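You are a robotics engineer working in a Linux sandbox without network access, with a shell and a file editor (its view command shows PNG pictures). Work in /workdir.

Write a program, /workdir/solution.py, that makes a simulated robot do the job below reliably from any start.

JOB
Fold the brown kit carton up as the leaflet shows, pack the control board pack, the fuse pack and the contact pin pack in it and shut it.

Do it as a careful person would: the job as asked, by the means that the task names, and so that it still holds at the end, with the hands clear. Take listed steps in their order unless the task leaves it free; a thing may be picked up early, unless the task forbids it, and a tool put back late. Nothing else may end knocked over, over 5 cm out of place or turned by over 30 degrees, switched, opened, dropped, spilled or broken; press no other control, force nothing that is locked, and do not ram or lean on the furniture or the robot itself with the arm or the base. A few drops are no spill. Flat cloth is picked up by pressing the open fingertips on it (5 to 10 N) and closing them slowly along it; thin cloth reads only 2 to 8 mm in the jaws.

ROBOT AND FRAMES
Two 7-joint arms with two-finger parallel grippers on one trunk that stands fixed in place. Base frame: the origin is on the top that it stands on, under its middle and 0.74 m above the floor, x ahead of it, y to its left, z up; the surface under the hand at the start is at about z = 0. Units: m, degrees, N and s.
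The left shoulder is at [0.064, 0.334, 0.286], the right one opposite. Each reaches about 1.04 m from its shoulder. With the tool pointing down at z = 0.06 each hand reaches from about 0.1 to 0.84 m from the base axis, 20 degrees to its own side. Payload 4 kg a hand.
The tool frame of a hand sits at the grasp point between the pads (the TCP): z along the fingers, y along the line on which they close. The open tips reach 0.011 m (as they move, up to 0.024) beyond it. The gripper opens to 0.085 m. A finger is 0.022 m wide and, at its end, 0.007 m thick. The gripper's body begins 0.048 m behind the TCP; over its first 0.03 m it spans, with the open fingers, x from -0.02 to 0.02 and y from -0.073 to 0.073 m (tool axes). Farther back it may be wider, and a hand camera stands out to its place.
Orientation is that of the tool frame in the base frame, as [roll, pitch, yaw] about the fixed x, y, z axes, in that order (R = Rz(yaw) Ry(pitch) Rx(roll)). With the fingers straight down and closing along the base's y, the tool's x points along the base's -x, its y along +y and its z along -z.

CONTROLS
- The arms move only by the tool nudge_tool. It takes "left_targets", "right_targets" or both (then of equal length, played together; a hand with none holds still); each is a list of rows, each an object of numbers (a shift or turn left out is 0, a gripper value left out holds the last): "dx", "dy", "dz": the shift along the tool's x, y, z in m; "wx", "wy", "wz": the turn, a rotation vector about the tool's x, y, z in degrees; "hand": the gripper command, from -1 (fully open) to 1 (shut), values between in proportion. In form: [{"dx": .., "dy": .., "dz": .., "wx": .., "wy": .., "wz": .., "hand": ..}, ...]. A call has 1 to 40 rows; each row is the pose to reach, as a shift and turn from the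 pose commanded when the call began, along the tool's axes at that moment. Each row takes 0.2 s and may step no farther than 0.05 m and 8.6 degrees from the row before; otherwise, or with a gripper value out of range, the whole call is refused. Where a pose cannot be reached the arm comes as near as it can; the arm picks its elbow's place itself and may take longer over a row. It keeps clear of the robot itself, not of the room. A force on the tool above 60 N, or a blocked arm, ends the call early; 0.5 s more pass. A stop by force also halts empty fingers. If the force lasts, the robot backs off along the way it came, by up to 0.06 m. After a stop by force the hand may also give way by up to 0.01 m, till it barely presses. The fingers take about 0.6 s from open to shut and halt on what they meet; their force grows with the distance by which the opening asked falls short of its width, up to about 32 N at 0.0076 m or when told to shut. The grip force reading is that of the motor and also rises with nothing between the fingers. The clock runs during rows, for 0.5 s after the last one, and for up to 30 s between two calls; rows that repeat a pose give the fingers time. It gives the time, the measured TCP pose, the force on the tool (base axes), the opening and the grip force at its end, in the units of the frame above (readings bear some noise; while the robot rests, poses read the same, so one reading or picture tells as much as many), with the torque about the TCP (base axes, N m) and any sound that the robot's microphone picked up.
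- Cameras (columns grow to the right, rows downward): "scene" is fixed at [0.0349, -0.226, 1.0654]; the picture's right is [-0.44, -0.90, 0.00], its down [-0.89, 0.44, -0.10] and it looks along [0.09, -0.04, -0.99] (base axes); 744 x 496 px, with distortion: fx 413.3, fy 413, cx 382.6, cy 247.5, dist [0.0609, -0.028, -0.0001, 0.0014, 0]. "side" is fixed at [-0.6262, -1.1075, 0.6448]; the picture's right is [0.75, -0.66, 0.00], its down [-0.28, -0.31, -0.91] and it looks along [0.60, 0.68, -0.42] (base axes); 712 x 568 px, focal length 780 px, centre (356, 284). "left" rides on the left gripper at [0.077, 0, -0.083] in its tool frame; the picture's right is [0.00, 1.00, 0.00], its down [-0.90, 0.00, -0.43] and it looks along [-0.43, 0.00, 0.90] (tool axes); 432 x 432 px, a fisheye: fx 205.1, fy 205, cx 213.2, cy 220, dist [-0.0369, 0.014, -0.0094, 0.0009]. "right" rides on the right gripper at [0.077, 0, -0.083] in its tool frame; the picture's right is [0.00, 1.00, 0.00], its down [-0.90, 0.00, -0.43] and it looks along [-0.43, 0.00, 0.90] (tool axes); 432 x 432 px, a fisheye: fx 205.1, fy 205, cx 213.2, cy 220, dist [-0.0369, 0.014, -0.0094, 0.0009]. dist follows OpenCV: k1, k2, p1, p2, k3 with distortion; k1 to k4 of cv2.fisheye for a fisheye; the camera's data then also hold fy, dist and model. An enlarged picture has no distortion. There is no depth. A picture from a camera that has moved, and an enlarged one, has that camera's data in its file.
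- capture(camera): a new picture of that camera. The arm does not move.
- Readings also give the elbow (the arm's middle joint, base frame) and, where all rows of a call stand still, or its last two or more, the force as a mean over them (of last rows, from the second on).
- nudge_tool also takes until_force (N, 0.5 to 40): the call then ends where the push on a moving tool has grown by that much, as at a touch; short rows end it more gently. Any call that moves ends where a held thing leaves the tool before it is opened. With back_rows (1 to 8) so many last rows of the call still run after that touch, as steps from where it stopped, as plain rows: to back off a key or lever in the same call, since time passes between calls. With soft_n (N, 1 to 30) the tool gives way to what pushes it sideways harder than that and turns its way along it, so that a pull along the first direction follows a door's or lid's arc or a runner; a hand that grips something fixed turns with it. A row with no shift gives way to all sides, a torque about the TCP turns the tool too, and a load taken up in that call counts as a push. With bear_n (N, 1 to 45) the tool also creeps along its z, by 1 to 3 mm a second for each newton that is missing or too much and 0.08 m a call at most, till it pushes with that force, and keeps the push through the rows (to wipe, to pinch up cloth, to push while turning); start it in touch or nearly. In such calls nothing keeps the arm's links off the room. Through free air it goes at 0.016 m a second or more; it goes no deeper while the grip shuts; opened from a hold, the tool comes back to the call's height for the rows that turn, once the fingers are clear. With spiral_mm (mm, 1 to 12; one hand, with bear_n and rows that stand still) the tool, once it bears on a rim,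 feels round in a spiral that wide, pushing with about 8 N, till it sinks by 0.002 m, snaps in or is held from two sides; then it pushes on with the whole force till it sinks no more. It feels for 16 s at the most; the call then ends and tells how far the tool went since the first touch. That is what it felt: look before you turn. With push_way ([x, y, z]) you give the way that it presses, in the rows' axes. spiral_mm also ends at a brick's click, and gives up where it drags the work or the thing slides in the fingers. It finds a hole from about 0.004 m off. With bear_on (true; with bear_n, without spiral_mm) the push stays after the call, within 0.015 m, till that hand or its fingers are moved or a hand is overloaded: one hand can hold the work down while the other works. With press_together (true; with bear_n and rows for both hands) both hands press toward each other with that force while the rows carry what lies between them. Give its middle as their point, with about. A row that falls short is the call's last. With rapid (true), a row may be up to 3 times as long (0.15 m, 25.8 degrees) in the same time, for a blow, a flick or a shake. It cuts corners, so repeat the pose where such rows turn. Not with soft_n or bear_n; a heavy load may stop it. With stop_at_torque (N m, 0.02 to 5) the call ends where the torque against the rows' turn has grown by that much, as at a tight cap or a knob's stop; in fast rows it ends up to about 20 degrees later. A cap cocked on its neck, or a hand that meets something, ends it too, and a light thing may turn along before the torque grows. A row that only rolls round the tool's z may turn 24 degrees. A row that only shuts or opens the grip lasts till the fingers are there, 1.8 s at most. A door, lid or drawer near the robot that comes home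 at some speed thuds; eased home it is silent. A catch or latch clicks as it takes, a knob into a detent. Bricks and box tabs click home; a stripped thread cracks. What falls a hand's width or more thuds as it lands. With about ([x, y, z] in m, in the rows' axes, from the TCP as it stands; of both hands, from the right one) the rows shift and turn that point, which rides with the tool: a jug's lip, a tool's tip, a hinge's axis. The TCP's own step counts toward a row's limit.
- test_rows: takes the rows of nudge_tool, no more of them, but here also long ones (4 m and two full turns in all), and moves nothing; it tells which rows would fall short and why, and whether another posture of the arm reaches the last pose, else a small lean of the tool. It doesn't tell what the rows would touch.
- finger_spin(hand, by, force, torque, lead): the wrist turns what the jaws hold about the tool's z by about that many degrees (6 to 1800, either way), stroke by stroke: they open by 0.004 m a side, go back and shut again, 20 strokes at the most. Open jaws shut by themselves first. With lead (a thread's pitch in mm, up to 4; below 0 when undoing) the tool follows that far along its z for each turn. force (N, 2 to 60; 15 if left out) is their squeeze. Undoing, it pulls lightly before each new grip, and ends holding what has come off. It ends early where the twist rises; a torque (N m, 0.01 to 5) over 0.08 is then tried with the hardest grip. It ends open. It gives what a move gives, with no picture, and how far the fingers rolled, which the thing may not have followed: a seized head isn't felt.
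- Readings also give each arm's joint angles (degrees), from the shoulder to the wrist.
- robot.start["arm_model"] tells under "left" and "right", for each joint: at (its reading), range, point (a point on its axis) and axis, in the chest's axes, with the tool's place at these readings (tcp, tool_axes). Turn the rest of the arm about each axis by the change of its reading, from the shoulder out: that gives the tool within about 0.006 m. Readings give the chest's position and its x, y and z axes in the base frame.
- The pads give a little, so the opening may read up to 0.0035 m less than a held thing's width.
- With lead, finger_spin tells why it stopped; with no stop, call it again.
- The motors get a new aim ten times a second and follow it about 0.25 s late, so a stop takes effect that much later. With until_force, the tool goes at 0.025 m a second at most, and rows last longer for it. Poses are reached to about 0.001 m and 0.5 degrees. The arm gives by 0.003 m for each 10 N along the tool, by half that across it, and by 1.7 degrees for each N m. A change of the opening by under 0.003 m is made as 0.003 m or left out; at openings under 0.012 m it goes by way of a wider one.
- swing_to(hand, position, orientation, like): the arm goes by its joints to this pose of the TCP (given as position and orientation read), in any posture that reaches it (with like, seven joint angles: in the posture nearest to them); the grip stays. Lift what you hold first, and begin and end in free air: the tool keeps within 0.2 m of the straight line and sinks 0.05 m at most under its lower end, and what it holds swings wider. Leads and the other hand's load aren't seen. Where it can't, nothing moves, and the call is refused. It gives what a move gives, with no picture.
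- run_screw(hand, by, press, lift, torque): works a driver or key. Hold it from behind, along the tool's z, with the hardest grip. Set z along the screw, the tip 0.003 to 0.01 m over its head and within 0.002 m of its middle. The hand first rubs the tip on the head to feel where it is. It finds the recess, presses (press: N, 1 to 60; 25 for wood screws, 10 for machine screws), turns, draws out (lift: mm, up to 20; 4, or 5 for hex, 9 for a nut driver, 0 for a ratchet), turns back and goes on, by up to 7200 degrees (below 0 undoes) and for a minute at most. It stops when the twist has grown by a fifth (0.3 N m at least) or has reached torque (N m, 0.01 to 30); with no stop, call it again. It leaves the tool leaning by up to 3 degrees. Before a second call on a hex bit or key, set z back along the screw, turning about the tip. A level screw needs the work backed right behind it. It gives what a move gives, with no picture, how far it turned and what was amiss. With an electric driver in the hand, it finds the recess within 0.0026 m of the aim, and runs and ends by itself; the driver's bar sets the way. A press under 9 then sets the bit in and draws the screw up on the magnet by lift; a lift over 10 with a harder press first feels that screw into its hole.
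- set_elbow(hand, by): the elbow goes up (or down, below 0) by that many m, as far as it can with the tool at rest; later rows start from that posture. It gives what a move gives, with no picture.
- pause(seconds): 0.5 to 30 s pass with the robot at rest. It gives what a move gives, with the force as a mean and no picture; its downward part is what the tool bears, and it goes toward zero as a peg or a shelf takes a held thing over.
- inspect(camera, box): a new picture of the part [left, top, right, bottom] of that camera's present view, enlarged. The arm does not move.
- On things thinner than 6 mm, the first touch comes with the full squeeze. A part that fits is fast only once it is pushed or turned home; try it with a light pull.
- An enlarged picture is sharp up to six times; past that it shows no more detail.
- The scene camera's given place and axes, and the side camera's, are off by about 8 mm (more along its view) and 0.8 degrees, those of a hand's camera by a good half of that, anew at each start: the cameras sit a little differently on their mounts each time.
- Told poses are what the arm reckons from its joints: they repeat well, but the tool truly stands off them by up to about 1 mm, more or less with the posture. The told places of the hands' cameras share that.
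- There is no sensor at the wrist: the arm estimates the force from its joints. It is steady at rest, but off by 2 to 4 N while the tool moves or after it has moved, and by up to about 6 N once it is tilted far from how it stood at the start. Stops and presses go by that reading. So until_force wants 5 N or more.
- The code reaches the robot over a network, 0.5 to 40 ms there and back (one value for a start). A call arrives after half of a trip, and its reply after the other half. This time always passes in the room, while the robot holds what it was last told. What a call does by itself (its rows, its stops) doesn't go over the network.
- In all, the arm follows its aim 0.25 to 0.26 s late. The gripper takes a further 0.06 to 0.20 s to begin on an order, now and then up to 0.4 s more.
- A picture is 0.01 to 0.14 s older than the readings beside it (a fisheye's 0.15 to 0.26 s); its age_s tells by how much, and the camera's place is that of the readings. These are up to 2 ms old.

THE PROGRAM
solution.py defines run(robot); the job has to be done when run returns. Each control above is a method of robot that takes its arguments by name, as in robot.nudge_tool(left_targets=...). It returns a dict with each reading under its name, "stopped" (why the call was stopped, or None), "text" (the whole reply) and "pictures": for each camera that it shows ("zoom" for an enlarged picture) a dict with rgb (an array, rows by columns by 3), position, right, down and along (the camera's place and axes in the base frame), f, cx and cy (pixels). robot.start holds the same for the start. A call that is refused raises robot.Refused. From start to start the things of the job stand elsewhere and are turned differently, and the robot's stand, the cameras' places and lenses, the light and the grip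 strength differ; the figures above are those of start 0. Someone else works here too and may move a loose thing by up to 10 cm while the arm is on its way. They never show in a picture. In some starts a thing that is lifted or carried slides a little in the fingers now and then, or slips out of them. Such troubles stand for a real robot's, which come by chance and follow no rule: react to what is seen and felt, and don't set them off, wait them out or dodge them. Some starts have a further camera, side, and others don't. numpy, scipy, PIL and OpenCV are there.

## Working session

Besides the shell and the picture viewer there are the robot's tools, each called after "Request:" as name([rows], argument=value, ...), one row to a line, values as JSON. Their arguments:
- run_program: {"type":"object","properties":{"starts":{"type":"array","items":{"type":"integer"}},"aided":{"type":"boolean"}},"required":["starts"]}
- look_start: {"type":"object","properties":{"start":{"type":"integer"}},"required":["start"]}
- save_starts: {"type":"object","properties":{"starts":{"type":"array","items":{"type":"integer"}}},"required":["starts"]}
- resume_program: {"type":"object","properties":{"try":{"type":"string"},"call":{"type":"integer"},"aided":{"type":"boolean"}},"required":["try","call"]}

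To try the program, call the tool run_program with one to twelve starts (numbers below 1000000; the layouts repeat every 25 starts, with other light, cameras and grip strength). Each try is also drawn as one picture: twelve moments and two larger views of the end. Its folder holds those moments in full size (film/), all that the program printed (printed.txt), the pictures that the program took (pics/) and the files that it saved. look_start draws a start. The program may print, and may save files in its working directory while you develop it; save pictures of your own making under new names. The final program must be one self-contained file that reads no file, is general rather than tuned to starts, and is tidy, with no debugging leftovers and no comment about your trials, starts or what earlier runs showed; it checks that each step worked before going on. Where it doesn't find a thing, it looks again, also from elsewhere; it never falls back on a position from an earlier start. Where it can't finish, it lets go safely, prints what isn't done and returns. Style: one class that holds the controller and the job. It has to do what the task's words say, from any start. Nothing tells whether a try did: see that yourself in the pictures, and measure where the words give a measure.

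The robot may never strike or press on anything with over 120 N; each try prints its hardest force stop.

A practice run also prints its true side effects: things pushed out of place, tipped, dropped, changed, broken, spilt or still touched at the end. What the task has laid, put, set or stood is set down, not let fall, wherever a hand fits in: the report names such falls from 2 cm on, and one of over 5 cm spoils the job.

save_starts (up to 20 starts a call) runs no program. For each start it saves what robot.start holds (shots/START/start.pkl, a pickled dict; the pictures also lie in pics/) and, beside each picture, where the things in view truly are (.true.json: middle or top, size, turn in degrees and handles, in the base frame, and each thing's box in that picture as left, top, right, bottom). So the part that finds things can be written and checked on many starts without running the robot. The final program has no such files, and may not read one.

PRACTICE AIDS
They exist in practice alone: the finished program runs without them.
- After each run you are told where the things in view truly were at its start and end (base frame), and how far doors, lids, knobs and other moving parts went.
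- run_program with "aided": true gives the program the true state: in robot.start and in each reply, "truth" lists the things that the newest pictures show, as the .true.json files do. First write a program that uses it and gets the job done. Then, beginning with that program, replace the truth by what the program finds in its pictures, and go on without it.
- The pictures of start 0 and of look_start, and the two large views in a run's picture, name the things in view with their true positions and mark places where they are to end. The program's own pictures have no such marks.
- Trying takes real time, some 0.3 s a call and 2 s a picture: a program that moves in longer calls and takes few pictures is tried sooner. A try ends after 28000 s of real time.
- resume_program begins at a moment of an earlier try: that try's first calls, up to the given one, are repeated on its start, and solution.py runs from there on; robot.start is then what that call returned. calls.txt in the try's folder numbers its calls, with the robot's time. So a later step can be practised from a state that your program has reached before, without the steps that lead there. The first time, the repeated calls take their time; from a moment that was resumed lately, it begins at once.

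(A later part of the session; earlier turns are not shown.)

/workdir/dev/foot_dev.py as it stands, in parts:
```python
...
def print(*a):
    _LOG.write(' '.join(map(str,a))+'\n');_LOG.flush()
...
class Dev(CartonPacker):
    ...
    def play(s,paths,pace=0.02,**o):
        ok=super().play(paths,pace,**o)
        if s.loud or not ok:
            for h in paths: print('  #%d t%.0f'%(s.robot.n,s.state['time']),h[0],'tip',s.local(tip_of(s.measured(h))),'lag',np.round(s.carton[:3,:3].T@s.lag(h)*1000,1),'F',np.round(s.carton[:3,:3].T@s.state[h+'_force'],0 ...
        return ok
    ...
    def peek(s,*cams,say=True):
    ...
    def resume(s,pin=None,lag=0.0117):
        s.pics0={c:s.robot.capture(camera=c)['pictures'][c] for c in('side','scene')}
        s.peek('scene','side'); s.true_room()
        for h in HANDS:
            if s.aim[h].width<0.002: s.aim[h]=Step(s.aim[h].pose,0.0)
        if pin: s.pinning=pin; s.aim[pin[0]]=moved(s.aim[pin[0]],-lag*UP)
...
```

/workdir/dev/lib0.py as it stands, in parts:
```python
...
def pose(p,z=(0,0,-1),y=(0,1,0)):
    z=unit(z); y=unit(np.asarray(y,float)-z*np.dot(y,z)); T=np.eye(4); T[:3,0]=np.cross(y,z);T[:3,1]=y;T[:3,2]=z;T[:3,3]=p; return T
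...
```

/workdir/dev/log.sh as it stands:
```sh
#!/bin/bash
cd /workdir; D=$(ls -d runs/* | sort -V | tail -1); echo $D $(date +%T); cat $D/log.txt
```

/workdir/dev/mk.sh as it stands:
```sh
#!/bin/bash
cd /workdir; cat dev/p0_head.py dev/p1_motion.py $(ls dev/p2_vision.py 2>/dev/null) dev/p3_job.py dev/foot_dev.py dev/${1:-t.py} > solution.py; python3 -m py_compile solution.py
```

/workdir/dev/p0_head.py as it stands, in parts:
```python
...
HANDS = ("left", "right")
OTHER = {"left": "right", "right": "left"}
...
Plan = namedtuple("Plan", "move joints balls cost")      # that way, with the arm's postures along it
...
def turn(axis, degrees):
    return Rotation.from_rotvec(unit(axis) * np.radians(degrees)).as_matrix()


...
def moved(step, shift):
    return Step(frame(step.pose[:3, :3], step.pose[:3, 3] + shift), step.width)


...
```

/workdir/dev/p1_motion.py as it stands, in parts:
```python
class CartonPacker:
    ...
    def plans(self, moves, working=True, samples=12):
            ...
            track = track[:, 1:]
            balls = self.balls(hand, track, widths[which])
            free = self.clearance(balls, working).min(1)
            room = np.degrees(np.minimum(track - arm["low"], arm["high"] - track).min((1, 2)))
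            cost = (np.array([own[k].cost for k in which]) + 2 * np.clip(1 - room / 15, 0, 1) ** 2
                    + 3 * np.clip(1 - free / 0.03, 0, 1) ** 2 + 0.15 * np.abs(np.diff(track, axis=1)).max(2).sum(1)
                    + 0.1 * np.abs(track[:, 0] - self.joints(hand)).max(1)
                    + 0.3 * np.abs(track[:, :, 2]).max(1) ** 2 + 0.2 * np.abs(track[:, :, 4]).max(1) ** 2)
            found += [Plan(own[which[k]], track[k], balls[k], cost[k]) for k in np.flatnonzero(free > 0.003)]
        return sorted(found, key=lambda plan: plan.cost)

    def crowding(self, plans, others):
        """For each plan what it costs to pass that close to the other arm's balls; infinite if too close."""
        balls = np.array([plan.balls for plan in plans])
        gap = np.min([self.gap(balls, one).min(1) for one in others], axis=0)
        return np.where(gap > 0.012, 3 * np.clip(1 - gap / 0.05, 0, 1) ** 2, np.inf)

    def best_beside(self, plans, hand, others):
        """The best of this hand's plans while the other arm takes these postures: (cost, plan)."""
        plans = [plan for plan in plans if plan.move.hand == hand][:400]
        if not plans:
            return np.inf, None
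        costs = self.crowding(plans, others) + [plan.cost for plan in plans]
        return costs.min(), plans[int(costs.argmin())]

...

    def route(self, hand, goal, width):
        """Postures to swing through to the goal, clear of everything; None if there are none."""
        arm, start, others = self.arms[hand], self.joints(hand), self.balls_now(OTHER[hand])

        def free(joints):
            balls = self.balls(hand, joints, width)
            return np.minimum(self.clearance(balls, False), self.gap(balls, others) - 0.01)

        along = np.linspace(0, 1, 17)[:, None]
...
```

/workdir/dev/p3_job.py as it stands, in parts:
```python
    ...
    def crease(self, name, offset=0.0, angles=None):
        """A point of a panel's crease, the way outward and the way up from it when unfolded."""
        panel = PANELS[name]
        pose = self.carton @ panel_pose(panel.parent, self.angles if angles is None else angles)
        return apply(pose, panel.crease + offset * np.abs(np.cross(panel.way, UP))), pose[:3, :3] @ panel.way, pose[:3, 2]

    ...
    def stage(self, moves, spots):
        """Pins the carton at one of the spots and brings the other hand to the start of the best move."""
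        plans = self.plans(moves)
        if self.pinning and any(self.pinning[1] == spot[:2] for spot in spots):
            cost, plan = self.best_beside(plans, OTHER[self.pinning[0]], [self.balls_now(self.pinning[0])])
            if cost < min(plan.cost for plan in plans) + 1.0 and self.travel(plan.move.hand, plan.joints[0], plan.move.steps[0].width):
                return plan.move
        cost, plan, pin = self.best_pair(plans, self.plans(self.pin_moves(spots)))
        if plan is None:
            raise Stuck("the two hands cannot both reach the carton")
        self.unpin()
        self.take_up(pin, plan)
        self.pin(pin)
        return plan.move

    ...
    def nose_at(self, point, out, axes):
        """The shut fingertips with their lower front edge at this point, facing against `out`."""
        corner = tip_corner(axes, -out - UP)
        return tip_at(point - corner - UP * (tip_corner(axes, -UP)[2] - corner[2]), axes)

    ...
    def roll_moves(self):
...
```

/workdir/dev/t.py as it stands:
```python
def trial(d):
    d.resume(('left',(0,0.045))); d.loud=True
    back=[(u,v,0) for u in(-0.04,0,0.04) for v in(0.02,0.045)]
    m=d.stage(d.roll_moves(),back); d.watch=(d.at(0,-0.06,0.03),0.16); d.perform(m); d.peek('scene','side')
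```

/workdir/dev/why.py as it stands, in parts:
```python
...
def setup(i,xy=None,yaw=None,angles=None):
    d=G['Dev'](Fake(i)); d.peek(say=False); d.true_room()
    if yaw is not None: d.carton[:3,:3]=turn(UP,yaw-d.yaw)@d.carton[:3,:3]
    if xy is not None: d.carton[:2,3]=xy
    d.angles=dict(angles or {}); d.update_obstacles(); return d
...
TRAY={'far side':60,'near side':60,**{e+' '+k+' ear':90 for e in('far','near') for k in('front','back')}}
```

```bash
cd /workdir && python3 - <<'E'
p='dev/p1_motion.py';s=open(p).read()
s=s.replace('''            found += [Plan(own[which[k]], track[k], balls[k], cost[k]) for k in np.flatnonzero(free > 0.003)]
''','''            kept = {}
            for k in np.argsort(cost):
                alike = kept.setdefault(which[k], [])
                if free[k] > 0.003 and len(alike) < 3 and all(np.abs(track[k, 0] - other).max() > 0.3 for other in alike):
                    alike.append(track[k, 0])
                    found.append(Plan(own[which[k]], track[k], balls[k], cost[k]))
''')
i=s.index("    def crowding(");j=s.index("    def route(")
s=s[:i]+'''    def best_beside(self, plans, hand, others, limit=np.inf):
        """The best of this hand's plans while the other arm takes these postures: (cost, plan)."""
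        plans, best = [plan for plan in plans if plan.move.hand == hand], (limit, None)
        for first in range(0, len(plans), 60):
            batch = plans[first:first + 60]
            if batch[0].cost >= best[0]:
                break
            balls = np.array([plan.balls for plan in batch])
            gap = np.min([self.gap(balls, one).min(1) for one in others], axis=0)
            costs = np.where(gap > 0.012, 3 * np.clip(1 - gap / 0.05, 0, 1) ** 2, np.inf) + [plan.cost for plan in batch]
            if costs.min() < best[0]:
                best = (costs.min(), batch[int(costs.argmin())])
        return best

    def best_pair(self, firsts, seconds):
        """The best two plans that the two arms can carry out side by side: (cost, first, second)."""
        best = (np.inf, None, None)
        for hand in HANDS:
            for first in [plan for plan in firsts if plan.move.hand == hand][:24]:
                cost, second = self.best_beside(seconds, OTHER[hand], first.balls, best[0] - first.cost)
                if second:
                    best = (cost + first.cost, first, second)
        return best

'''+s[j:]
open(p,'w').write(s)
p='dev/p3_job.py';s=open(p).read()
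s=s.replace("            if cost < min(plan.cost for plan in plans) + 1.0 and","            if plan and cost < plans[0].cost + 1.0 and")
open(p,'w').write(s)
E
sed -i 's/for v in(0.02,0.045)/for v in(0.03,0.058)/' dev/t.py; dev/mk.sh
cat > /tmp/a.py <<'E'
import sys,time; sys.path.insert(0,'/workdir/dev')
from why import *
d=setup(5,(0.255,-0.0186),2.9,{**TRAY,'front':17,'rim':20,'inner':7})
t=time.time()
m=d.stage(d.roll_moves(),[(u,v,0) for u in(-0.04,0,0.04) for v in(0.03,0.058)]); print(time.time()-t)
E
python3 /tmp/a.py
```

```text
#7 stage right [-0.2, 0.34, -0.92, -0.0, -1.0, -0.0] [-20.  22. -24. 134. -18.  40.  15.] pin ('left', (0, 0.058)) [-0.35, -0.35, -0.87, 0.0, -1.0, 0.0] F [0, 0, 0] 3s
3.343226671218872
```

Request:
resume_program(try="runs/017_start5", call=117, aided=true)

```text
start 5: the program ran to its end; ended at 254 s after 26 calls; force stops 0; side effects: kit is still touched; kit inner is still touched; picture: runs/019_start5/film.png
truly, at the start (base frame, m): brown kit carton middle [0.224, -0.134, 0.002], turned -3.0 degrees; control board pack middle [0.197, 0.263, 0.01], turned 39.0 degrees; brown kit carton inside top [0.224, -0.132, 0.003], turned -3.0 degrees; fuse pack middle [0.318, 0.268, 0.009], turned -61.0 degrees; contact pin pack middle [0.278, -0.442, 0.009], turned 5.0 degrees; brown kit carton right lid wing middle [0.34, 0.059, 0.002], turned to 0.0 degrees (shut 90.0, open 0.0); brown kit carton right back ear middle [0.344, -0.04, 0.002], turned to 0.0 degrees (shut 90.0, open 0.0); brown kit carton right front ear middle [0.333, -0.243, 0.002], turned to -0.0 degrees (shut 90.0, open 0.0); brown kit carton right side middle [0.339, -0.14, 0.002], turned to 0.0 degrees (shut 90.0, open 0.0); brown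 kit carton lid middle [0.234, 0.062, 0.002], turned to 0.0 degrees (shut 90.0, open 0.0); brown kit carton back wall middle [0.229, -0.034, 0.002], turned to -0.0 degrees (shut 90.0, open 0.0); brown kit carton lid flap middle [0.239, 0.153, 0.002], turned to 0.0 degrees (shut 90.0, open 0.0); brown kit carton inner wall middle [0.215, -0.289, 0.002], turned to 0.0 degrees (shut 90.0, open 0.0); brown kit carton wall top middle [0.217, -0.262, 0.002], turned to -0.0 degrees (shut 90.0, open 0.0); brown kit carton front wall middle [0.218, -0.235, 0.002], turned to -0.0 degrees (shut 90.0, open 0.0); brown kit carton left lid wing middle [0.129, 0.071, 0.002], turned to 0.0 degrees (shut 90.0, open 0.0)
truly, at the end (base frame, m): brown kit carton middle [0.255, -0.019, 0.002], turned 3.0 degrees; control board pack middle [0.198, 0.315, 0.01], turned 3.0 degrees; brown kit carton inside top [0.255, -0.017, 0.003], turned 3.0 degrees; fuse pack middle [0.335, 0.287, 0.009], turned -65.0 degrees; contact pin pack middle [0.278, -0.442, 0.009], turned 5.0 degrees; brown kit carton wall top middle [0.259, -0.094, 0.05], turned to 78.0 degrees (shut 90.0, open 0.0); brown kit carton front wall middle [0.259, -0.096, 0.026], turned to 87.5 degrees (shut 90.0, open 0.0); brown kit carton inner wall middle [0.258, -0.067, 0.051], turned to 15.2 degrees (shut 90.0, open 0.0); brown kit carton back wall middle [0.25, 0.082, 0.002], turned to 0.0 degrees (shut 90.0, open 0.0); brown kit carton left back ear middle [0.186, 0.051, 0.027], turned to 90.9 degrees (shut 90.0, open 0.0); brown kit carton right back ear middle [0.318, 0.057, 0.027], turned to 91.4 degrees (shut 90.0, open 0.0); brown kit carton right front ear middle [0.327, -0.071, 0.027], turned to 125.6 degrees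 (shut 90.0, open 0.0); brown kit carton left front ear middle [0.188, -0.077, 0.027], turned to 127.6 degrees (shut 90.0, open 0.0); brown kit carton left side middle [0.163, -0.023, 0.026], turned to 86.5 degrees (shut 90.0, open 0.0); brown kit carton right side middle [0.348, -0.014, 0.026], turned to 86.5 degrees (shut 90.0, open 0.0); brown kit carton lid middle [0.245, 0.177, 0.002], turned to -0.0 degrees (shut 90.0, open 0.0)
truly, parts that move: brown kit carton right lid wing turns from 90 (shut) to 0 (open) degrees: 0 at the start, 0 to 0 on the way, 0 at the end; brown kit carton right back ear turns from 90 (shut) to 0 (open) degrees: 0 at the start, 0 to 91.5 on the way, 91.4 at the end; brown kit carton right front ear turns from 90 (shut) to 0 (open) degrees: -0 at the start, -0 to 136.2 on the way, 125.6 at the end; brown kit carton right side turns from 90 (shut) to 0 (open) degrees: 0 at the start, 0 to 86.5 on the way, 86.5 at the end; brown kit carton lid turns from 90 (shut) to 0 (open) degrees: 0 at the start, -0.2 to 0 on the way, -0 at the end; brown kit carton back wall turns from 90 (shut) to 0 (open) degrees: -0 at the start, -0 to 0.2 on the way, 0 at the end; brown kit carton lid flap turns from 90 (shut) to 0 (open) degrees: 0 at the start, 0 to 0 on the way, 0 at the end; brown kit carton inner wall turns from 90 (shut) to 0 (open) degrees: 0 at the start, 0 to 19.5 on the way, 15.2 at the end
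```

```bash
cd /workdir && dev/log.sh | uniq | cut -c1-300
```

```text
runs/019_start5 09:01:48
#4 t225 TRUE [ 0.255  -0.0186] 2.9 {'front': 17.2, 'rim': 20.9, 'inner': 7.1, 'far side': 60.1, 'far front ear': 91.5, 'far back ear': 91.5, 'near side': 62.2, 'near front ear': 91.7, 'near back ear': 91.0}
  #5 t230 l tip [ 0.  43.2 90.8] lag [-0.2 -1.3  0.8] F [0. 0. 0.] w 0.0 
  #9 t239 l tip [-10.4  52.3  20.6] lag [-0.5  0.1 -0.8] F [ 0. -0. -0.] w 0.0 
  #10 t240 l tip [-9.3 52.4  6.8] lag [0.5 0.3 9.4] F [-0.  1. 24.] w 0.0 
#10 stage right [-0.2, 0.34, -0.92, -0.0, -1.0, -0.0] [-20.  21. -23. 134. -18.  40.  16.] pin ('left', (0, 0.058)) [-0.35, -0.35, -0.87, 0.0, -1.0, 0.0] F [-0.2, 1.4, 23.7] 19s
  #11 t241 r tip [  -1.8 -208.5   26.4] lag [-0.7  0.1 -0.3] F [ 0. -1. -1.] w 0.0444 
      {'front': 17.2, 'rim': 20.9, 'inner': 7.1, 'far side': 60.1, 'far front ear': 91.5, 'far back ear': 91.5, 'near side': 62.2, 'near front ear': 91.7, 'near back ear': 91.0}
  #13 t246 r tip [ -0.5 -66.4  58.9] lag [0.4 0.9 2.2] F [ 1. -2.  5.] w 0.0453 
      {'front': 97.3, 'rim': 43.0, 'inner': 15.8, 'far side': 65.3, 'far front ear': 123.6, 'far back ear': 91.5, 'near side': 67.0, 'near front ear': 122.6, 'near back ear': 91.0}
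  #15 t248 r tip [  0.  -53.2  52.8] lag [-0.   4.9  8.1] F [-4.  4. 20.] w 0.0453 
      {'front': 100.3, 'rim': 48.4, 'inner': 19.5, 'far side': 71.2, 'far front ear': 136.2, 'far back ear': 91.5, 'near side': 72.4, 'near front ear': 135.0, 'near back ear': 91.0}
  #17 t249 r tip [  1.6 -60.1  36.8] lag [1.5 1.6 3.4] F [ 2. -2.  9.] w 0.0384 
      {'front': 98.3, 'rim': 50.6, 'inner': 14.6, 'far side': 72.9, 'far front ear': 129.2, 'far back ear': 91.5, 'near side': 72.2, 'near front ear': 128.1, 'near back ear': 91.0}
  #19 nudge_tool ['stopped in row 1 (right hand): the held thing left the tool; the commanded pose is now the measured one']
  #19 t250 r tip [  1.7 -60.1  37.2] lag [0. 0. 0.] F [-0. -2.  6.] w 0.0369 ('SHORT', [57.0, 27.7, 7.3, 129.3, -8.2, 23.2, -40.1])
      {'front': 97.6, 'rim': 48.2, 'inner': 15.4, 'far side': 72.5, 'far front ear': 124.1, 'far back ear': 91.4, 'near side': 71.6, 'near front ear': 124.8, 'near back ear': 91.0}
  #21 nudge_tool ['stopped in row 6 (right hand): the held thing left the tool; the commanded pose is now the measured one']
  #21 t252 r tip [  1.9 -66.8  24.6] lag [0. 0. 0.] F [ 0. -2.  6.] w 0.0384 ('SHORT', [53.1, 29.2, 4.5, 131.6, -9.5, 18.4, -37.1])
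      {'front': 87.9, 'rim': 74.2, 'inner': 17.4, 'far side': 84.5, 'far front ear': 130.0, 'far back ear': 91.4, 'near side': 84.4, 'near front ear': 131.8, 'near back ear': 90.9}
  #23 nudge_tool ['stopped in row 3 (right hand): the held thing left the tool; the commanded pose is now the measured one']
  #23 t254 r tip [  2.5 -68.7  23.2] lag [0. 0. 0.] F [-1. -1.  7.] w 0.0423 ('SHORT', [53.6, 29.4, 4.9, 132.0, -9.2, 17.6, -37.3])
      {'front': 87.4, 'rim': 78.0, 'inner': 15.2, 'far side': 86.5, 'far front ear': 125.6, 'far back ear': 91.4, 'near side': 86.5, 'near front ear': 127.6, 'near back ear': 90.9}
#26 t254 TRUE [ 0.2552 -0.0186] 2.9 {'front': 87.5, 'rim': 78.0, 'inner': 15.2, 'far side': 86.5, 'far front ear': 125.6, 'far back ear': 91.4, 'near side': 86.5, 'near front ear': 127.6, 'near back ear': 90.9}
```

```bash
cd /workdir && cat > dev/zs.py <<'E'
import sys,glob,os
from PIL import Image,ImageDraw
D=sys.argv[1] if len(sys.argv)>1 and sys.argv[1]!='-' else sorted(glob.glob('/workdir/runs/*'))[-1]
pat=sys.argv[2] if len(sys.argv)>2 else 'zoom'
F=sorted(glob.glob(D+'/pics/*'+pat+'.png'),key=lambda f:int(os.path.basename(f).split('_')[0]))
if len(sys.argv)>3: F=eval('F['+sys.argv[3]+']')
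n=len(F);cols=min(n,3 if n>4 else 2);W=1500//cols if n>1 else 900
ims=[Image.open(f) for f in F];ims=[i.resize((W,int(i.height*W/i.width)),Image.LANCZOS) for i in ims];H=max(i.height for i in ims)
S=Image.new('RGB',(W*cols,H*((n+cols-1)//cols)))
for k,(i,f) in enumerate(zip(ims,F)): ImageDraw.Draw(i).text((4,4),os.path.basename(f),fill=(255,0,0),font_size=16); S.paste(i,(k%cols*W,k//cols*H))
S.save('/workdir/dev/s1.png'); print(n)
E
python3 dev/zs.py - zoom -6:
```

```text
6
```

View /workdir/dev/s1.png

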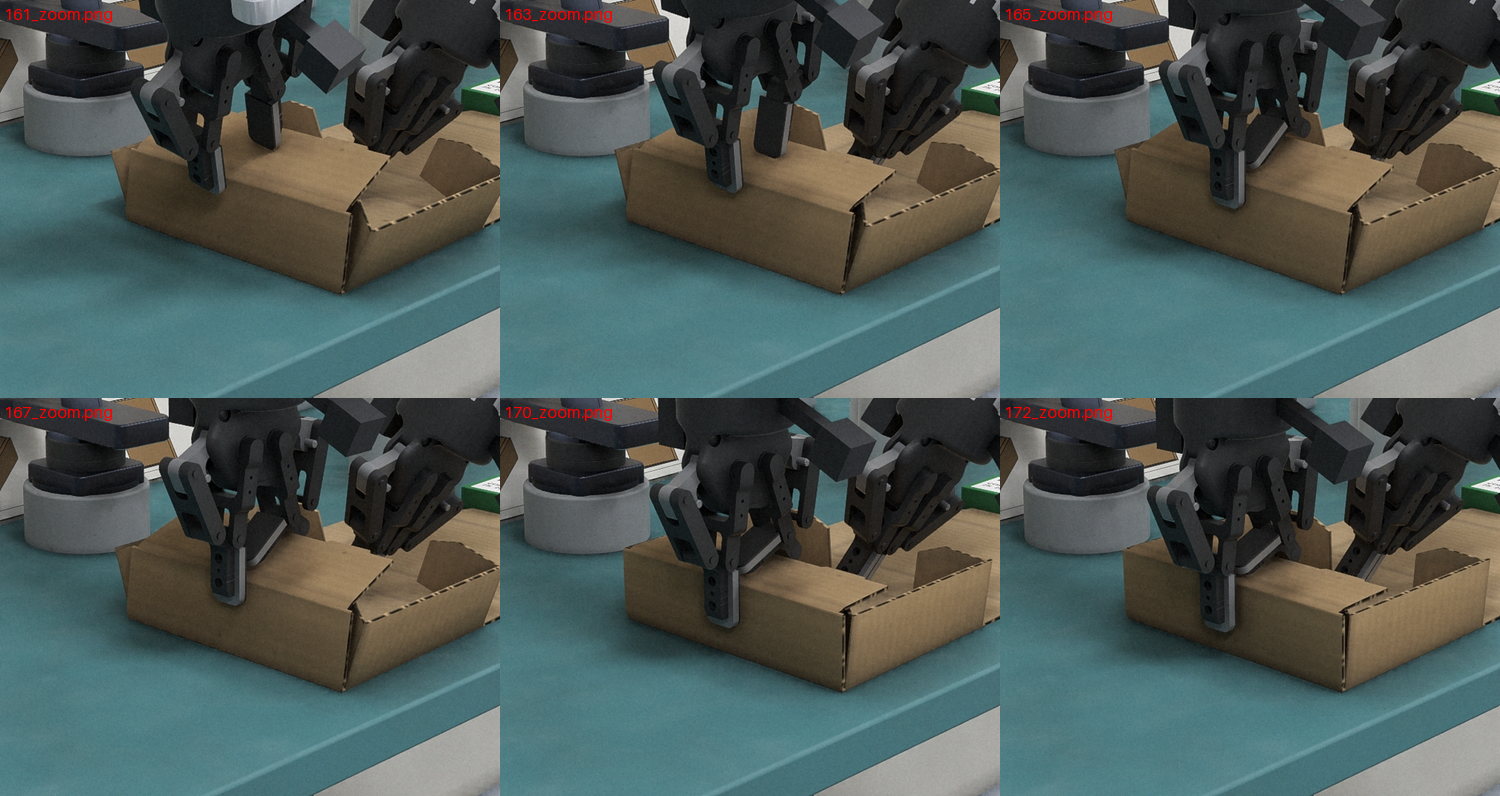

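```bash
cd /workdir
cat > dev/t.py <<'E'
def trial(d):
    d.resume(('left',(-0.04,0.04))); d.loud=True
    c,out,up=d.crease('far side',-0.04); h='right'
    d.aim[h]=moved(d.aim[h],-d.carton[:3,:3]@np.array([.0012,0,.0025]))
    axes=d.aim[h].pose[:3,:3]
    def arc(a,b): d.play({h:[d.nose_at(c+turn(np.cross(out,up),x)@(0.039*out-0.0015*up),out,axes) for x in np.linspace(a,b,8)]},0.012); d.peek('side')
    arc(144,55); arc(55,144); d.robot.pause(seconds=25); d.peek('side'); arc(144,55)
    for k in range(3): arc(55,144); arc(144,55)
    arc(55,155); arc(155,55)
    arc(55,162); arc(162,55)
E
dev/mk.sh
```

```text
(no output)
```

Request:
resume_program(try="runs/017_start5", call=26, aided=true)

```text
start 5: the program ran to its end; ended at 113 s after 32 calls; force stops 0; side effects: kit is still touched; picture: runs/020_start5/film.png
truly, at the start (base frame, m): brown kit carton middle [0.224, -0.134, 0.002], turned -3.0 degrees; control board pack middle [0.197, 0.263, 0.01], turned 39.0 degrees; brown kit carton inside top [0.224, -0.132, 0.003], turned -3.0 degrees; fuse pack middle [0.318, 0.268, 0.009], turned -61.0 degrees; contact pin pack middle [0.278, -0.442, 0.009], turned 5.0 degrees; brown kit carton right lid wing middle [0.34, 0.059, 0.002], turned to 0.0 degrees (shut 90.0, open 0.0); brown kit carton right back ear middle [0.344, -0.04, 0.002], turned to 0.0 degrees (shut 90.0, open 0.0); brown kit carton right front ear middle [0.333, -0.243, 0.002], turned to -0.0 degrees (shut 90.0, open 0.0); brown kit carton right side middle [0.339, -0.14, 0.002], turned to 0.0 degrees (shut 90.0, open 0.0); brown kit carton lid middle [0.234, 0.062, 0.002], turned to 0.0 degrees (shut 90.0, open 0.0); brown kit carton back wall middle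 [0.229, -0.034, 0.002], turned to -0.0 degrees (shut 90.0, open 0.0); brown kit carton lid flap middle [0.239, 0.153, 0.002], turned to 0.0 degrees (shut 90.0, open 0.0); brown kit carton inner wall middle [0.215, -0.289, 0.002], turned to 0.0 degrees (shut 90.0, open 0.0); brown kit carton wall top middle [0.217, -0.262, 0.002], turned to -0.0 degrees (shut 90.0, open 0.0); brown kit carton front wall middle [0.218, -0.235, 0.002], turned to -0.0 degrees (shut 90.0, open 0.0); brown kit carton left lid wing middle [0.129, 0.071, 0.002], turned to 0.0 degrees (shut 90.0, open 0.0)
truly, at the end (base frame, m): brown kit carton middle [0.253, -0.022, 0.001], turned 3.0 degrees; control board pack middle [0.197, 0.313, 0.01], turned 4.0 degrees; brown kit carton inside top [0.253, -0.02, 0.003], turned 3.0 degrees; fuse pack middle [0.332, 0.285, 0.009], turned -62.0 degrees; contact pin pack middle [0.278, -0.442, 0.009], turned 5.0 degrees; brown kit carton right side middle [0.347, -0.017, 0.026], turned to 84.0 degrees (shut 90.0, open 0.0); brown kit carton right front ear middle [0.356, -0.119, 0.025], turned to -8.3 degrees (shut 90.0, open 0.0); brown kit carton back wall middle [0.247, 0.079, 0.002], turned to 0.2 degrees (shut 90.0, open 0.0); brown kit carton left side middle [0.137, -0.028, 0.002], turned to 0.4 degrees (shut 90.0, open 0.0); brown kit carton left back ear middle [0.132, 0.072, 0.002], turned to 0.4 degrees (shut 90.0, open 0.0); brown kit carton right back ear middle [0.345, 0.083, 0.025], turned to -8.3 degrees (shut 90.0, open 0.0); brown kit carton front wall middle [0.258, -0.122, 0.002], turned to 0.0 degrees (shut 90.0, open 0.0); brown kit carton wall top middle [0.259, -0.15, 0.002], turned to -0.0 degrees (shut 90.0, open 0.0);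 brown kit carton left front ear middle [0.143, -0.13, 0.002], turned to -0.0 degrees (shut 90.0, open 0.0); brown kit carton lid middle [0.242, 0.174, 0.002], turned to -0.2 degrees (shut 90.0, open 0.0); brown kit carton left lid wing middle [0.137, 0.172, 0.002], turned to 0.0 degrees (shut 90.0, open 0.0)
truly, parts that move: brown kit carton right lid wing turns from 90 (shut) to 0 (open) degrees: 0 at the start, 0 to 0 on the way, 0 at the end; brown kit carton right back ear turns from 90 (shut) to 0 (open) degrees: 0 at the start, -17.9 to 0.2 on the way, -8.3 at the end; brown kit carton right front ear turns from 90 (shut) to 0 (open) degrees: -0 at the start, -17.9 to -0 on the way, -8.3 at the end; brown kit carton right side turns from 90 (shut) to 0 (open) degrees: 0 at the start, 0 to 144 on the way, 84 at the end; brown kit carton lid turns from 90 (shut) to 0 (open) degrees: 0 at the start, -0.2 to 0 on the way, -0.2 at the end; brown kit carton back wall turns from 90 (shut) to 0 (open) degrees: -0 at the start, -0 to 0.2 on the way, 0.2 at the end; brown kit carton lid flap turns from 90 (shut) to 0 (open) degrees: 0 at the start, 0 to 0 on the way, 0 at the end; brown kit carton inner wall turns from 90 (shut) to 0 (open) degrees: 0 at the start, 0 to 0 on the way, 0 at the end
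```

```bash
cd /workdir && dev/log.sh | uniq | cut -c1-300
```

```text
runs/020_start5 09:08:16
#4 t59 TRUE [ 0.2526 -0.0212] 3.2 {'far side': 136.4, 'far front ear': -3.2, 'far back ear': -3.2}
  #5 t61 r tip [122.1 -41.1  32.7] lag [ 0.2 -0.2  0.1] F [-0.  1. -0.] w 0.0 
#6 t61 TRUE [ 0.2526 -0.0212] 3.2 {'far side': 70.3, 'far front ear': -0.9, 'far back ear': -1.0}
  #7 t63 r tip [ 70.  -41.2  28.2] lag [ 2.  -0.3  2.6] F [6. 0. 4.] w 0.0 
#8 t63 TRUE [ 0.2526 -0.0212] 3.2 {'far side': 136.8, 'far front ear': -3.7, 'far back ear': -3.6}
#10 t63 TRUE [ 0.2528 -0.0214] 2.9 {'far side': 137.8, 'far front ear': -6.8, 'far back ear': -6.8}
  #11 t91 r tip [121.9 -40.4  32.4] lag [-0.  -0.2 -0.2] F [-1.  1.  0.] w 0.0 
#12 t91 TRUE [ 0.2528 -0.0214] 2.9 {'far side': 82.1, 'far front ear': -0.8, 'far back ear': -0.8}
  #13 t93 r tip [ 69.9 -40.9  28.1] lag [ 2.1 -0.5  2.5] F [ 4. -0.  5.] w 0.0 
#14 t93 TRUE [ 0.2528 -0.0214] 2.9 {'far side': 136.8, 'far front ear': -3.8, 'far back ear': -3.7}
  #15 t96 r tip [122.3 -40.1  31.9] lag [ 0.4  0.1 -0.7] F [-0.  1. -0.] w 0.0 
#16 t96 TRUE [ 0.2528 -0.0216] 2.9 {'far side': 82.1, 'far front ear': -0.9, 'far back ear': -0.9}
  #17 t98 r tip [ 69.4 -40.3  27.9] lag [ 1.5 -0.2  2.3] F [ 4. -1.  5.] w 0.0 
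#18 t98 TRUE [ 0.2528 -0.0216] 2.9 {'far side': 137.1, 'far front ear': -4.1, 'far back ear': -4.1}
  #19 t100 r tip [121.9 -40.3  32.1] lag [-0.1 -0.3 -0.5] F [-1. -0.  0.] w 0.0 
#20 t100 TRUE [ 0.2528 -0.0216] 2.9 {'far side': 82.1, 'far front ear': -0.9, 'far back ear': -0.9}
  #21 t102 r tip [ 70.1 -40.5  27.9] lag [ 2.2 -0.3  2.3] F [5. 1. 4.] w 0.0 
#22 t102 TRUE [ 0.2528 -0.0216] 2.9 {'far side': 136.7, 'far front ear': -3.6, 'far back ear': -3.6}
  #23 t104 r tip [121.8 -40.4  32.6] lag [-0.2 -0.4  0. ] F [-1.  0. -1.] w 0.0 
#24 t104 TRUE [ 0.2528 -0.0216] 2.9 {'far side': 82.1, 'far front ear': -0.9, 'far back ear': -0.9}
  #25 t106 r tip [ 67.8 -40.3  25.6] lag [ 3.9 -0.2  6.3] F [ 6. -3. 12.] w 0.0 
#26 t106 TRUE [ 0.2528 -0.0216] 2.9 {'far side': 141.2, 'far front ear': -11.4, 'far back ear': -11.4}
  #27 t109 r tip [121.7 -40.6  32.1] lag [-0.3 -0.6 -0.5] F [ 0.  0. -0.] w 0.0 
#28 t109 TRUE [ 0.2528 -0.0216] 2.9 {'far side': 82.9, 'far front ear': -2.9, 'far back ear': -3.0}
  #29 t111 r tip [ 66.6 -40.6  23.7] lag [ 4.6 -0.5  8.7] F [ 7. -3. 18.] w 0.0 
#30 t111 TRUE [ 0.2528 -0.0216] 2.9 {'far side': 144.0, 'far front ear': -17.9, 'far back ear': -17.9}
  #31 t113 r tip [122.1 -40.2  32.3] lag [ 0.2 -0.2 -0.3] F [-1.  0. -1.] w 0.0 
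#32 t113 TRUE [ 0.2528 -0.0218] 3.1 {'far side': 84.0, 'far front ear': -8.3, 'far back ear': -8.3}
```

```bash
cd /workdir && python3 - <<'E'
s=open('dev/t.py').read()
s=s[:s.index("    arc(144,55); arc")]+'''    d.loud=False
    for t in (3,5,10,20,30,60):
        arc(144,146)
        while t>0: d.robot.pause(seconds=min(t,30)); t-=30
        arc(146,70); d.play({h:[d.nose_at(c+turn(np.cross(out,up),x)@(0.039*out-0.0015*up),out,axes) for x in np.linspace(70,144,8)]},0.012)
    arc(144,70)
    for k in range(2): d.robot.pause(seconds=30); d.peek('side')
'''
open('dev/t.py','w').write(s)
E
dev/mk.sh
```

```text
(no output)
```

Request:
resume_program(try="runs/017_start5", call=26, aided=true)

```text
start 5: the program ran to its end; ended at 293 s after 47 calls; force stops 0; side effects: kit is still touched; picture: runs/021_start5/film.png
truly, at the start (base frame, m): brown kit carton middle [0.224, -0.134, 0.002], turned -3.0 degrees; control board pack middle [0.197, 0.263, 0.01], turned 39.0 degrees; brown kit carton inside top [0.224, -0.132, 0.003], turned -3.0 degrees; fuse pack middle [0.318, 0.268, 0.009], turned -61.0 degrees; contact pin pack middle [0.278, -0.442, 0.009], turned 5.0 degrees; brown kit carton right lid wing middle [0.34, 0.059, 0.002], turned to 0.0 degrees (shut 90.0, open 0.0); brown kit carton right back ear middle [0.344, -0.04, 0.002], turned to 0.0 degrees (shut 90.0, open 0.0); brown kit carton right front ear middle [0.333, -0.243, 0.002], turned to -0.0 degrees (shut 90.0, open 0.0); brown kit carton right side middle [0.339, -0.14, 0.002], turned to 0.0 degrees (shut 90.0, open 0.0); brown kit carton lid middle [0.234, 0.062, 0.002], turned to 0.0 degrees (shut 90.0, open 0.0); brown kit carton back wall middle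 [0.229, -0.034, 0.002], turned to -0.0 degrees (shut 90.0, open 0.0); brown kit carton lid flap middle [0.239, 0.153, 0.002], turned to 0.0 degrees (shut 90.0, open 0.0); brown kit carton inner wall middle [0.215, -0.289, 0.002], turned to 0.0 degrees (shut 90.0, open 0.0); brown kit carton wall top middle [0.217, -0.262, 0.002], turned to -0.0 degrees (shut 90.0, open 0.0); brown kit carton front wall middle [0.218, -0.235, 0.002], turned to -0.0 degrees (shut 90.0, open 0.0); brown kit carton left lid wing middle [0.129, 0.071, 0.002], turned to 0.0 degrees (shut 90.0, open 0.0)
truly, at the end (base frame, m): brown kit carton middle [0.253, -0.023, 0.001], turned 3.0 degrees; control board pack middle [0.197, 0.313, 0.01], turned 4.0 degrees; brown kit carton inside top [0.253, -0.021, 0.003], turned 3.0 degrees; fuse pack middle [0.332, 0.285, 0.009], turned -63.0 degrees; contact pin pack middle [0.278, -0.442, 0.009], turned 5.0 degrees; brown kit carton right side middle [0.348, -0.019, 0.025], turned to 82.6 degrees (shut 90.0, open 0.0); brown kit carton right front ear middle [0.353, -0.121, 0.025], turned to -0.9 degrees (shut 90.0, open 0.0); brown kit carton back wall middle [0.248, 0.078, 0.002], turned to 0.2 degrees (shut 90.0, open 0.0); brown kit carton left side middle [0.138, -0.029, 0.002], turned to 0.4 degrees (shut 90.0, open 0.0); brown kit carton left back ear middle [0.133, 0.071, 0.002], turned to 0.4 degrees (shut 90.0, open 0.0); brown kit carton front wall middle [0.258, -0.124, 0.002], turned to 0.0 degrees (shut 90.0, open 0.0); brown kit carton right back ear middle [0.343, 0.082, 0.025], turned to -1.0 degrees (shut 90.0, open 0.0); brown kit carton wall top middle [0.26, -0.151, 0.002], turned to -0.0 degrees (shut 90.0, open 0.0);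 brown kit carton left front ear middle [0.143, -0.131, 0.002], turned to -0.0 degrees (shut 90.0, open 0.0); brown kit carton lid middle [0.244, 0.173, 0.002], turned to -0.2 degrees (shut 90.0, open 0.0); brown kit carton inner wall middle [0.261, -0.178, 0.002], turned to -0.0 degrees (shut 90.0, open 0.0)
truly, parts that move: brown kit carton right lid wing turns from 90 (shut) to 0 (open) degrees: 0 at the start, 0 to 0 on the way, 0 at the end; brown kit carton right back ear turns from 90 (shut) to 0 (open) degrees: 0 at the start, -8.6 to 0 on the way, -1 at the end; brown kit carton right front ear turns from 90 (shut) to 0 (open) degrees: -0 at the start, -8.6 to -0 on the way, -0.9 at the end; brown kit carton right side turns from 90 (shut) to 0 (open) degrees: 0 at the start, 0 to 138.7 on the way, 82.6 at the end; brown kit carton lid turns from 90 (shut) to 0 (open) degrees: 0 at the start, -0.2 to 0 on the way, -0.2 at the end; brown kit carton back wall turns from 90 (shut) to 0 (open) degrees: -0 at the start, -0 to 0.2 on the way, 0.2 at the end; brown kit carton lid flap turns from 90 (shut) to 0 (open) degrees: 0 at the start, 0 to 0 on the way, 0 at the end; brown kit carton inner wall turns from 90 (shut) to 0 (open) degrees: 0 at the start, 0 to 0 on the way, -0 at the end
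```

```bash
cd /workdir && dev/log.sh | uniq | cut -c1-300
```

```text
runs/021_start5 09:14:58
#4 t59 TRUE [ 0.2526 -0.0212] 3.2 {'far side': 136.4, 'far front ear': -3.2, 'far back ear': -3.2}
#6 t61 TRUE [ 0.2526 -0.0212] 3.2 {'far side': 138.2, 'far front ear': -7.5, 'far back ear': -7.5}
#9 t67 TRUE [ 0.2528 -0.0214] 2.9 {'far side': 80.7, 'far front ear': -1.0, 'far back ear': -1.0}
#12 t71 TRUE [ 0.2528 -0.0214] 2.9 {'far side': 138.5, 'far front ear': -8.1, 'far back ear': -8.1}
#15 t79 TRUE [ 0.2528 -0.0216] 2.9 {'far side': 82.5, 'far front ear': -0.8, 'far back ear': -0.9}
#18 t83 TRUE [ 0.2528 -0.0216] 2.9 {'far side': 138.4, 'far front ear': -7.7, 'far back ear': -7.7}
#21 t96 TRUE [ 0.2528 -0.0216] 2.9 {'far side': 82.7, 'far front ear': -0.8, 'far back ear': -1.0}
#24 t100 TRUE [ 0.2528 -0.0216] 2.9 {'far side': 138.6, 'far front ear': -8.3, 'far back ear': -8.2}
#27 t123 TRUE [ 0.2528 -0.0218] 3.1 {'far side': 82.7, 'far front ear': -1.1, 'far back ear': -1.1}
#30 t127 TRUE [ 0.2528 -0.0218] 3.1 {'far side': 138.4, 'far front ear': -7.9, 'far back ear': -7.9}
#33 t160 TRUE [ 0.2528 -0.0224] 2.9 {'far side': 82.7, 'far front ear': -0.8, 'far back ear': -0.8}
#36 t164 TRUE [ 0.2528 -0.0224] 2.9 {'far side': 138.2, 'far front ear': -7.5, 'far back ear': -7.5}
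#40 t227 TRUE [ 0.2526 -0.0226] 2.8 {'far side': 82.7, 'far front ear': -0.7, 'far back ear': -0.8}
#43 t232 TRUE [ 0.2528 -0.0226] 2.9 {'far side': 82.7, 'far front ear': -1.0, 'far back ear': -1.0}
#45 t232 TRUE [ 0.2532 -0.0226] 2.9 {'far side': 82.6, 'far front ear': -1.0, 'far back ear': -1.0}
#47 t232 TRUE [ 0.2534 -0.0234] 2.8 {'far side': 82.6, 'far front ear': -0.9, 'far back ear': -1.0}
```

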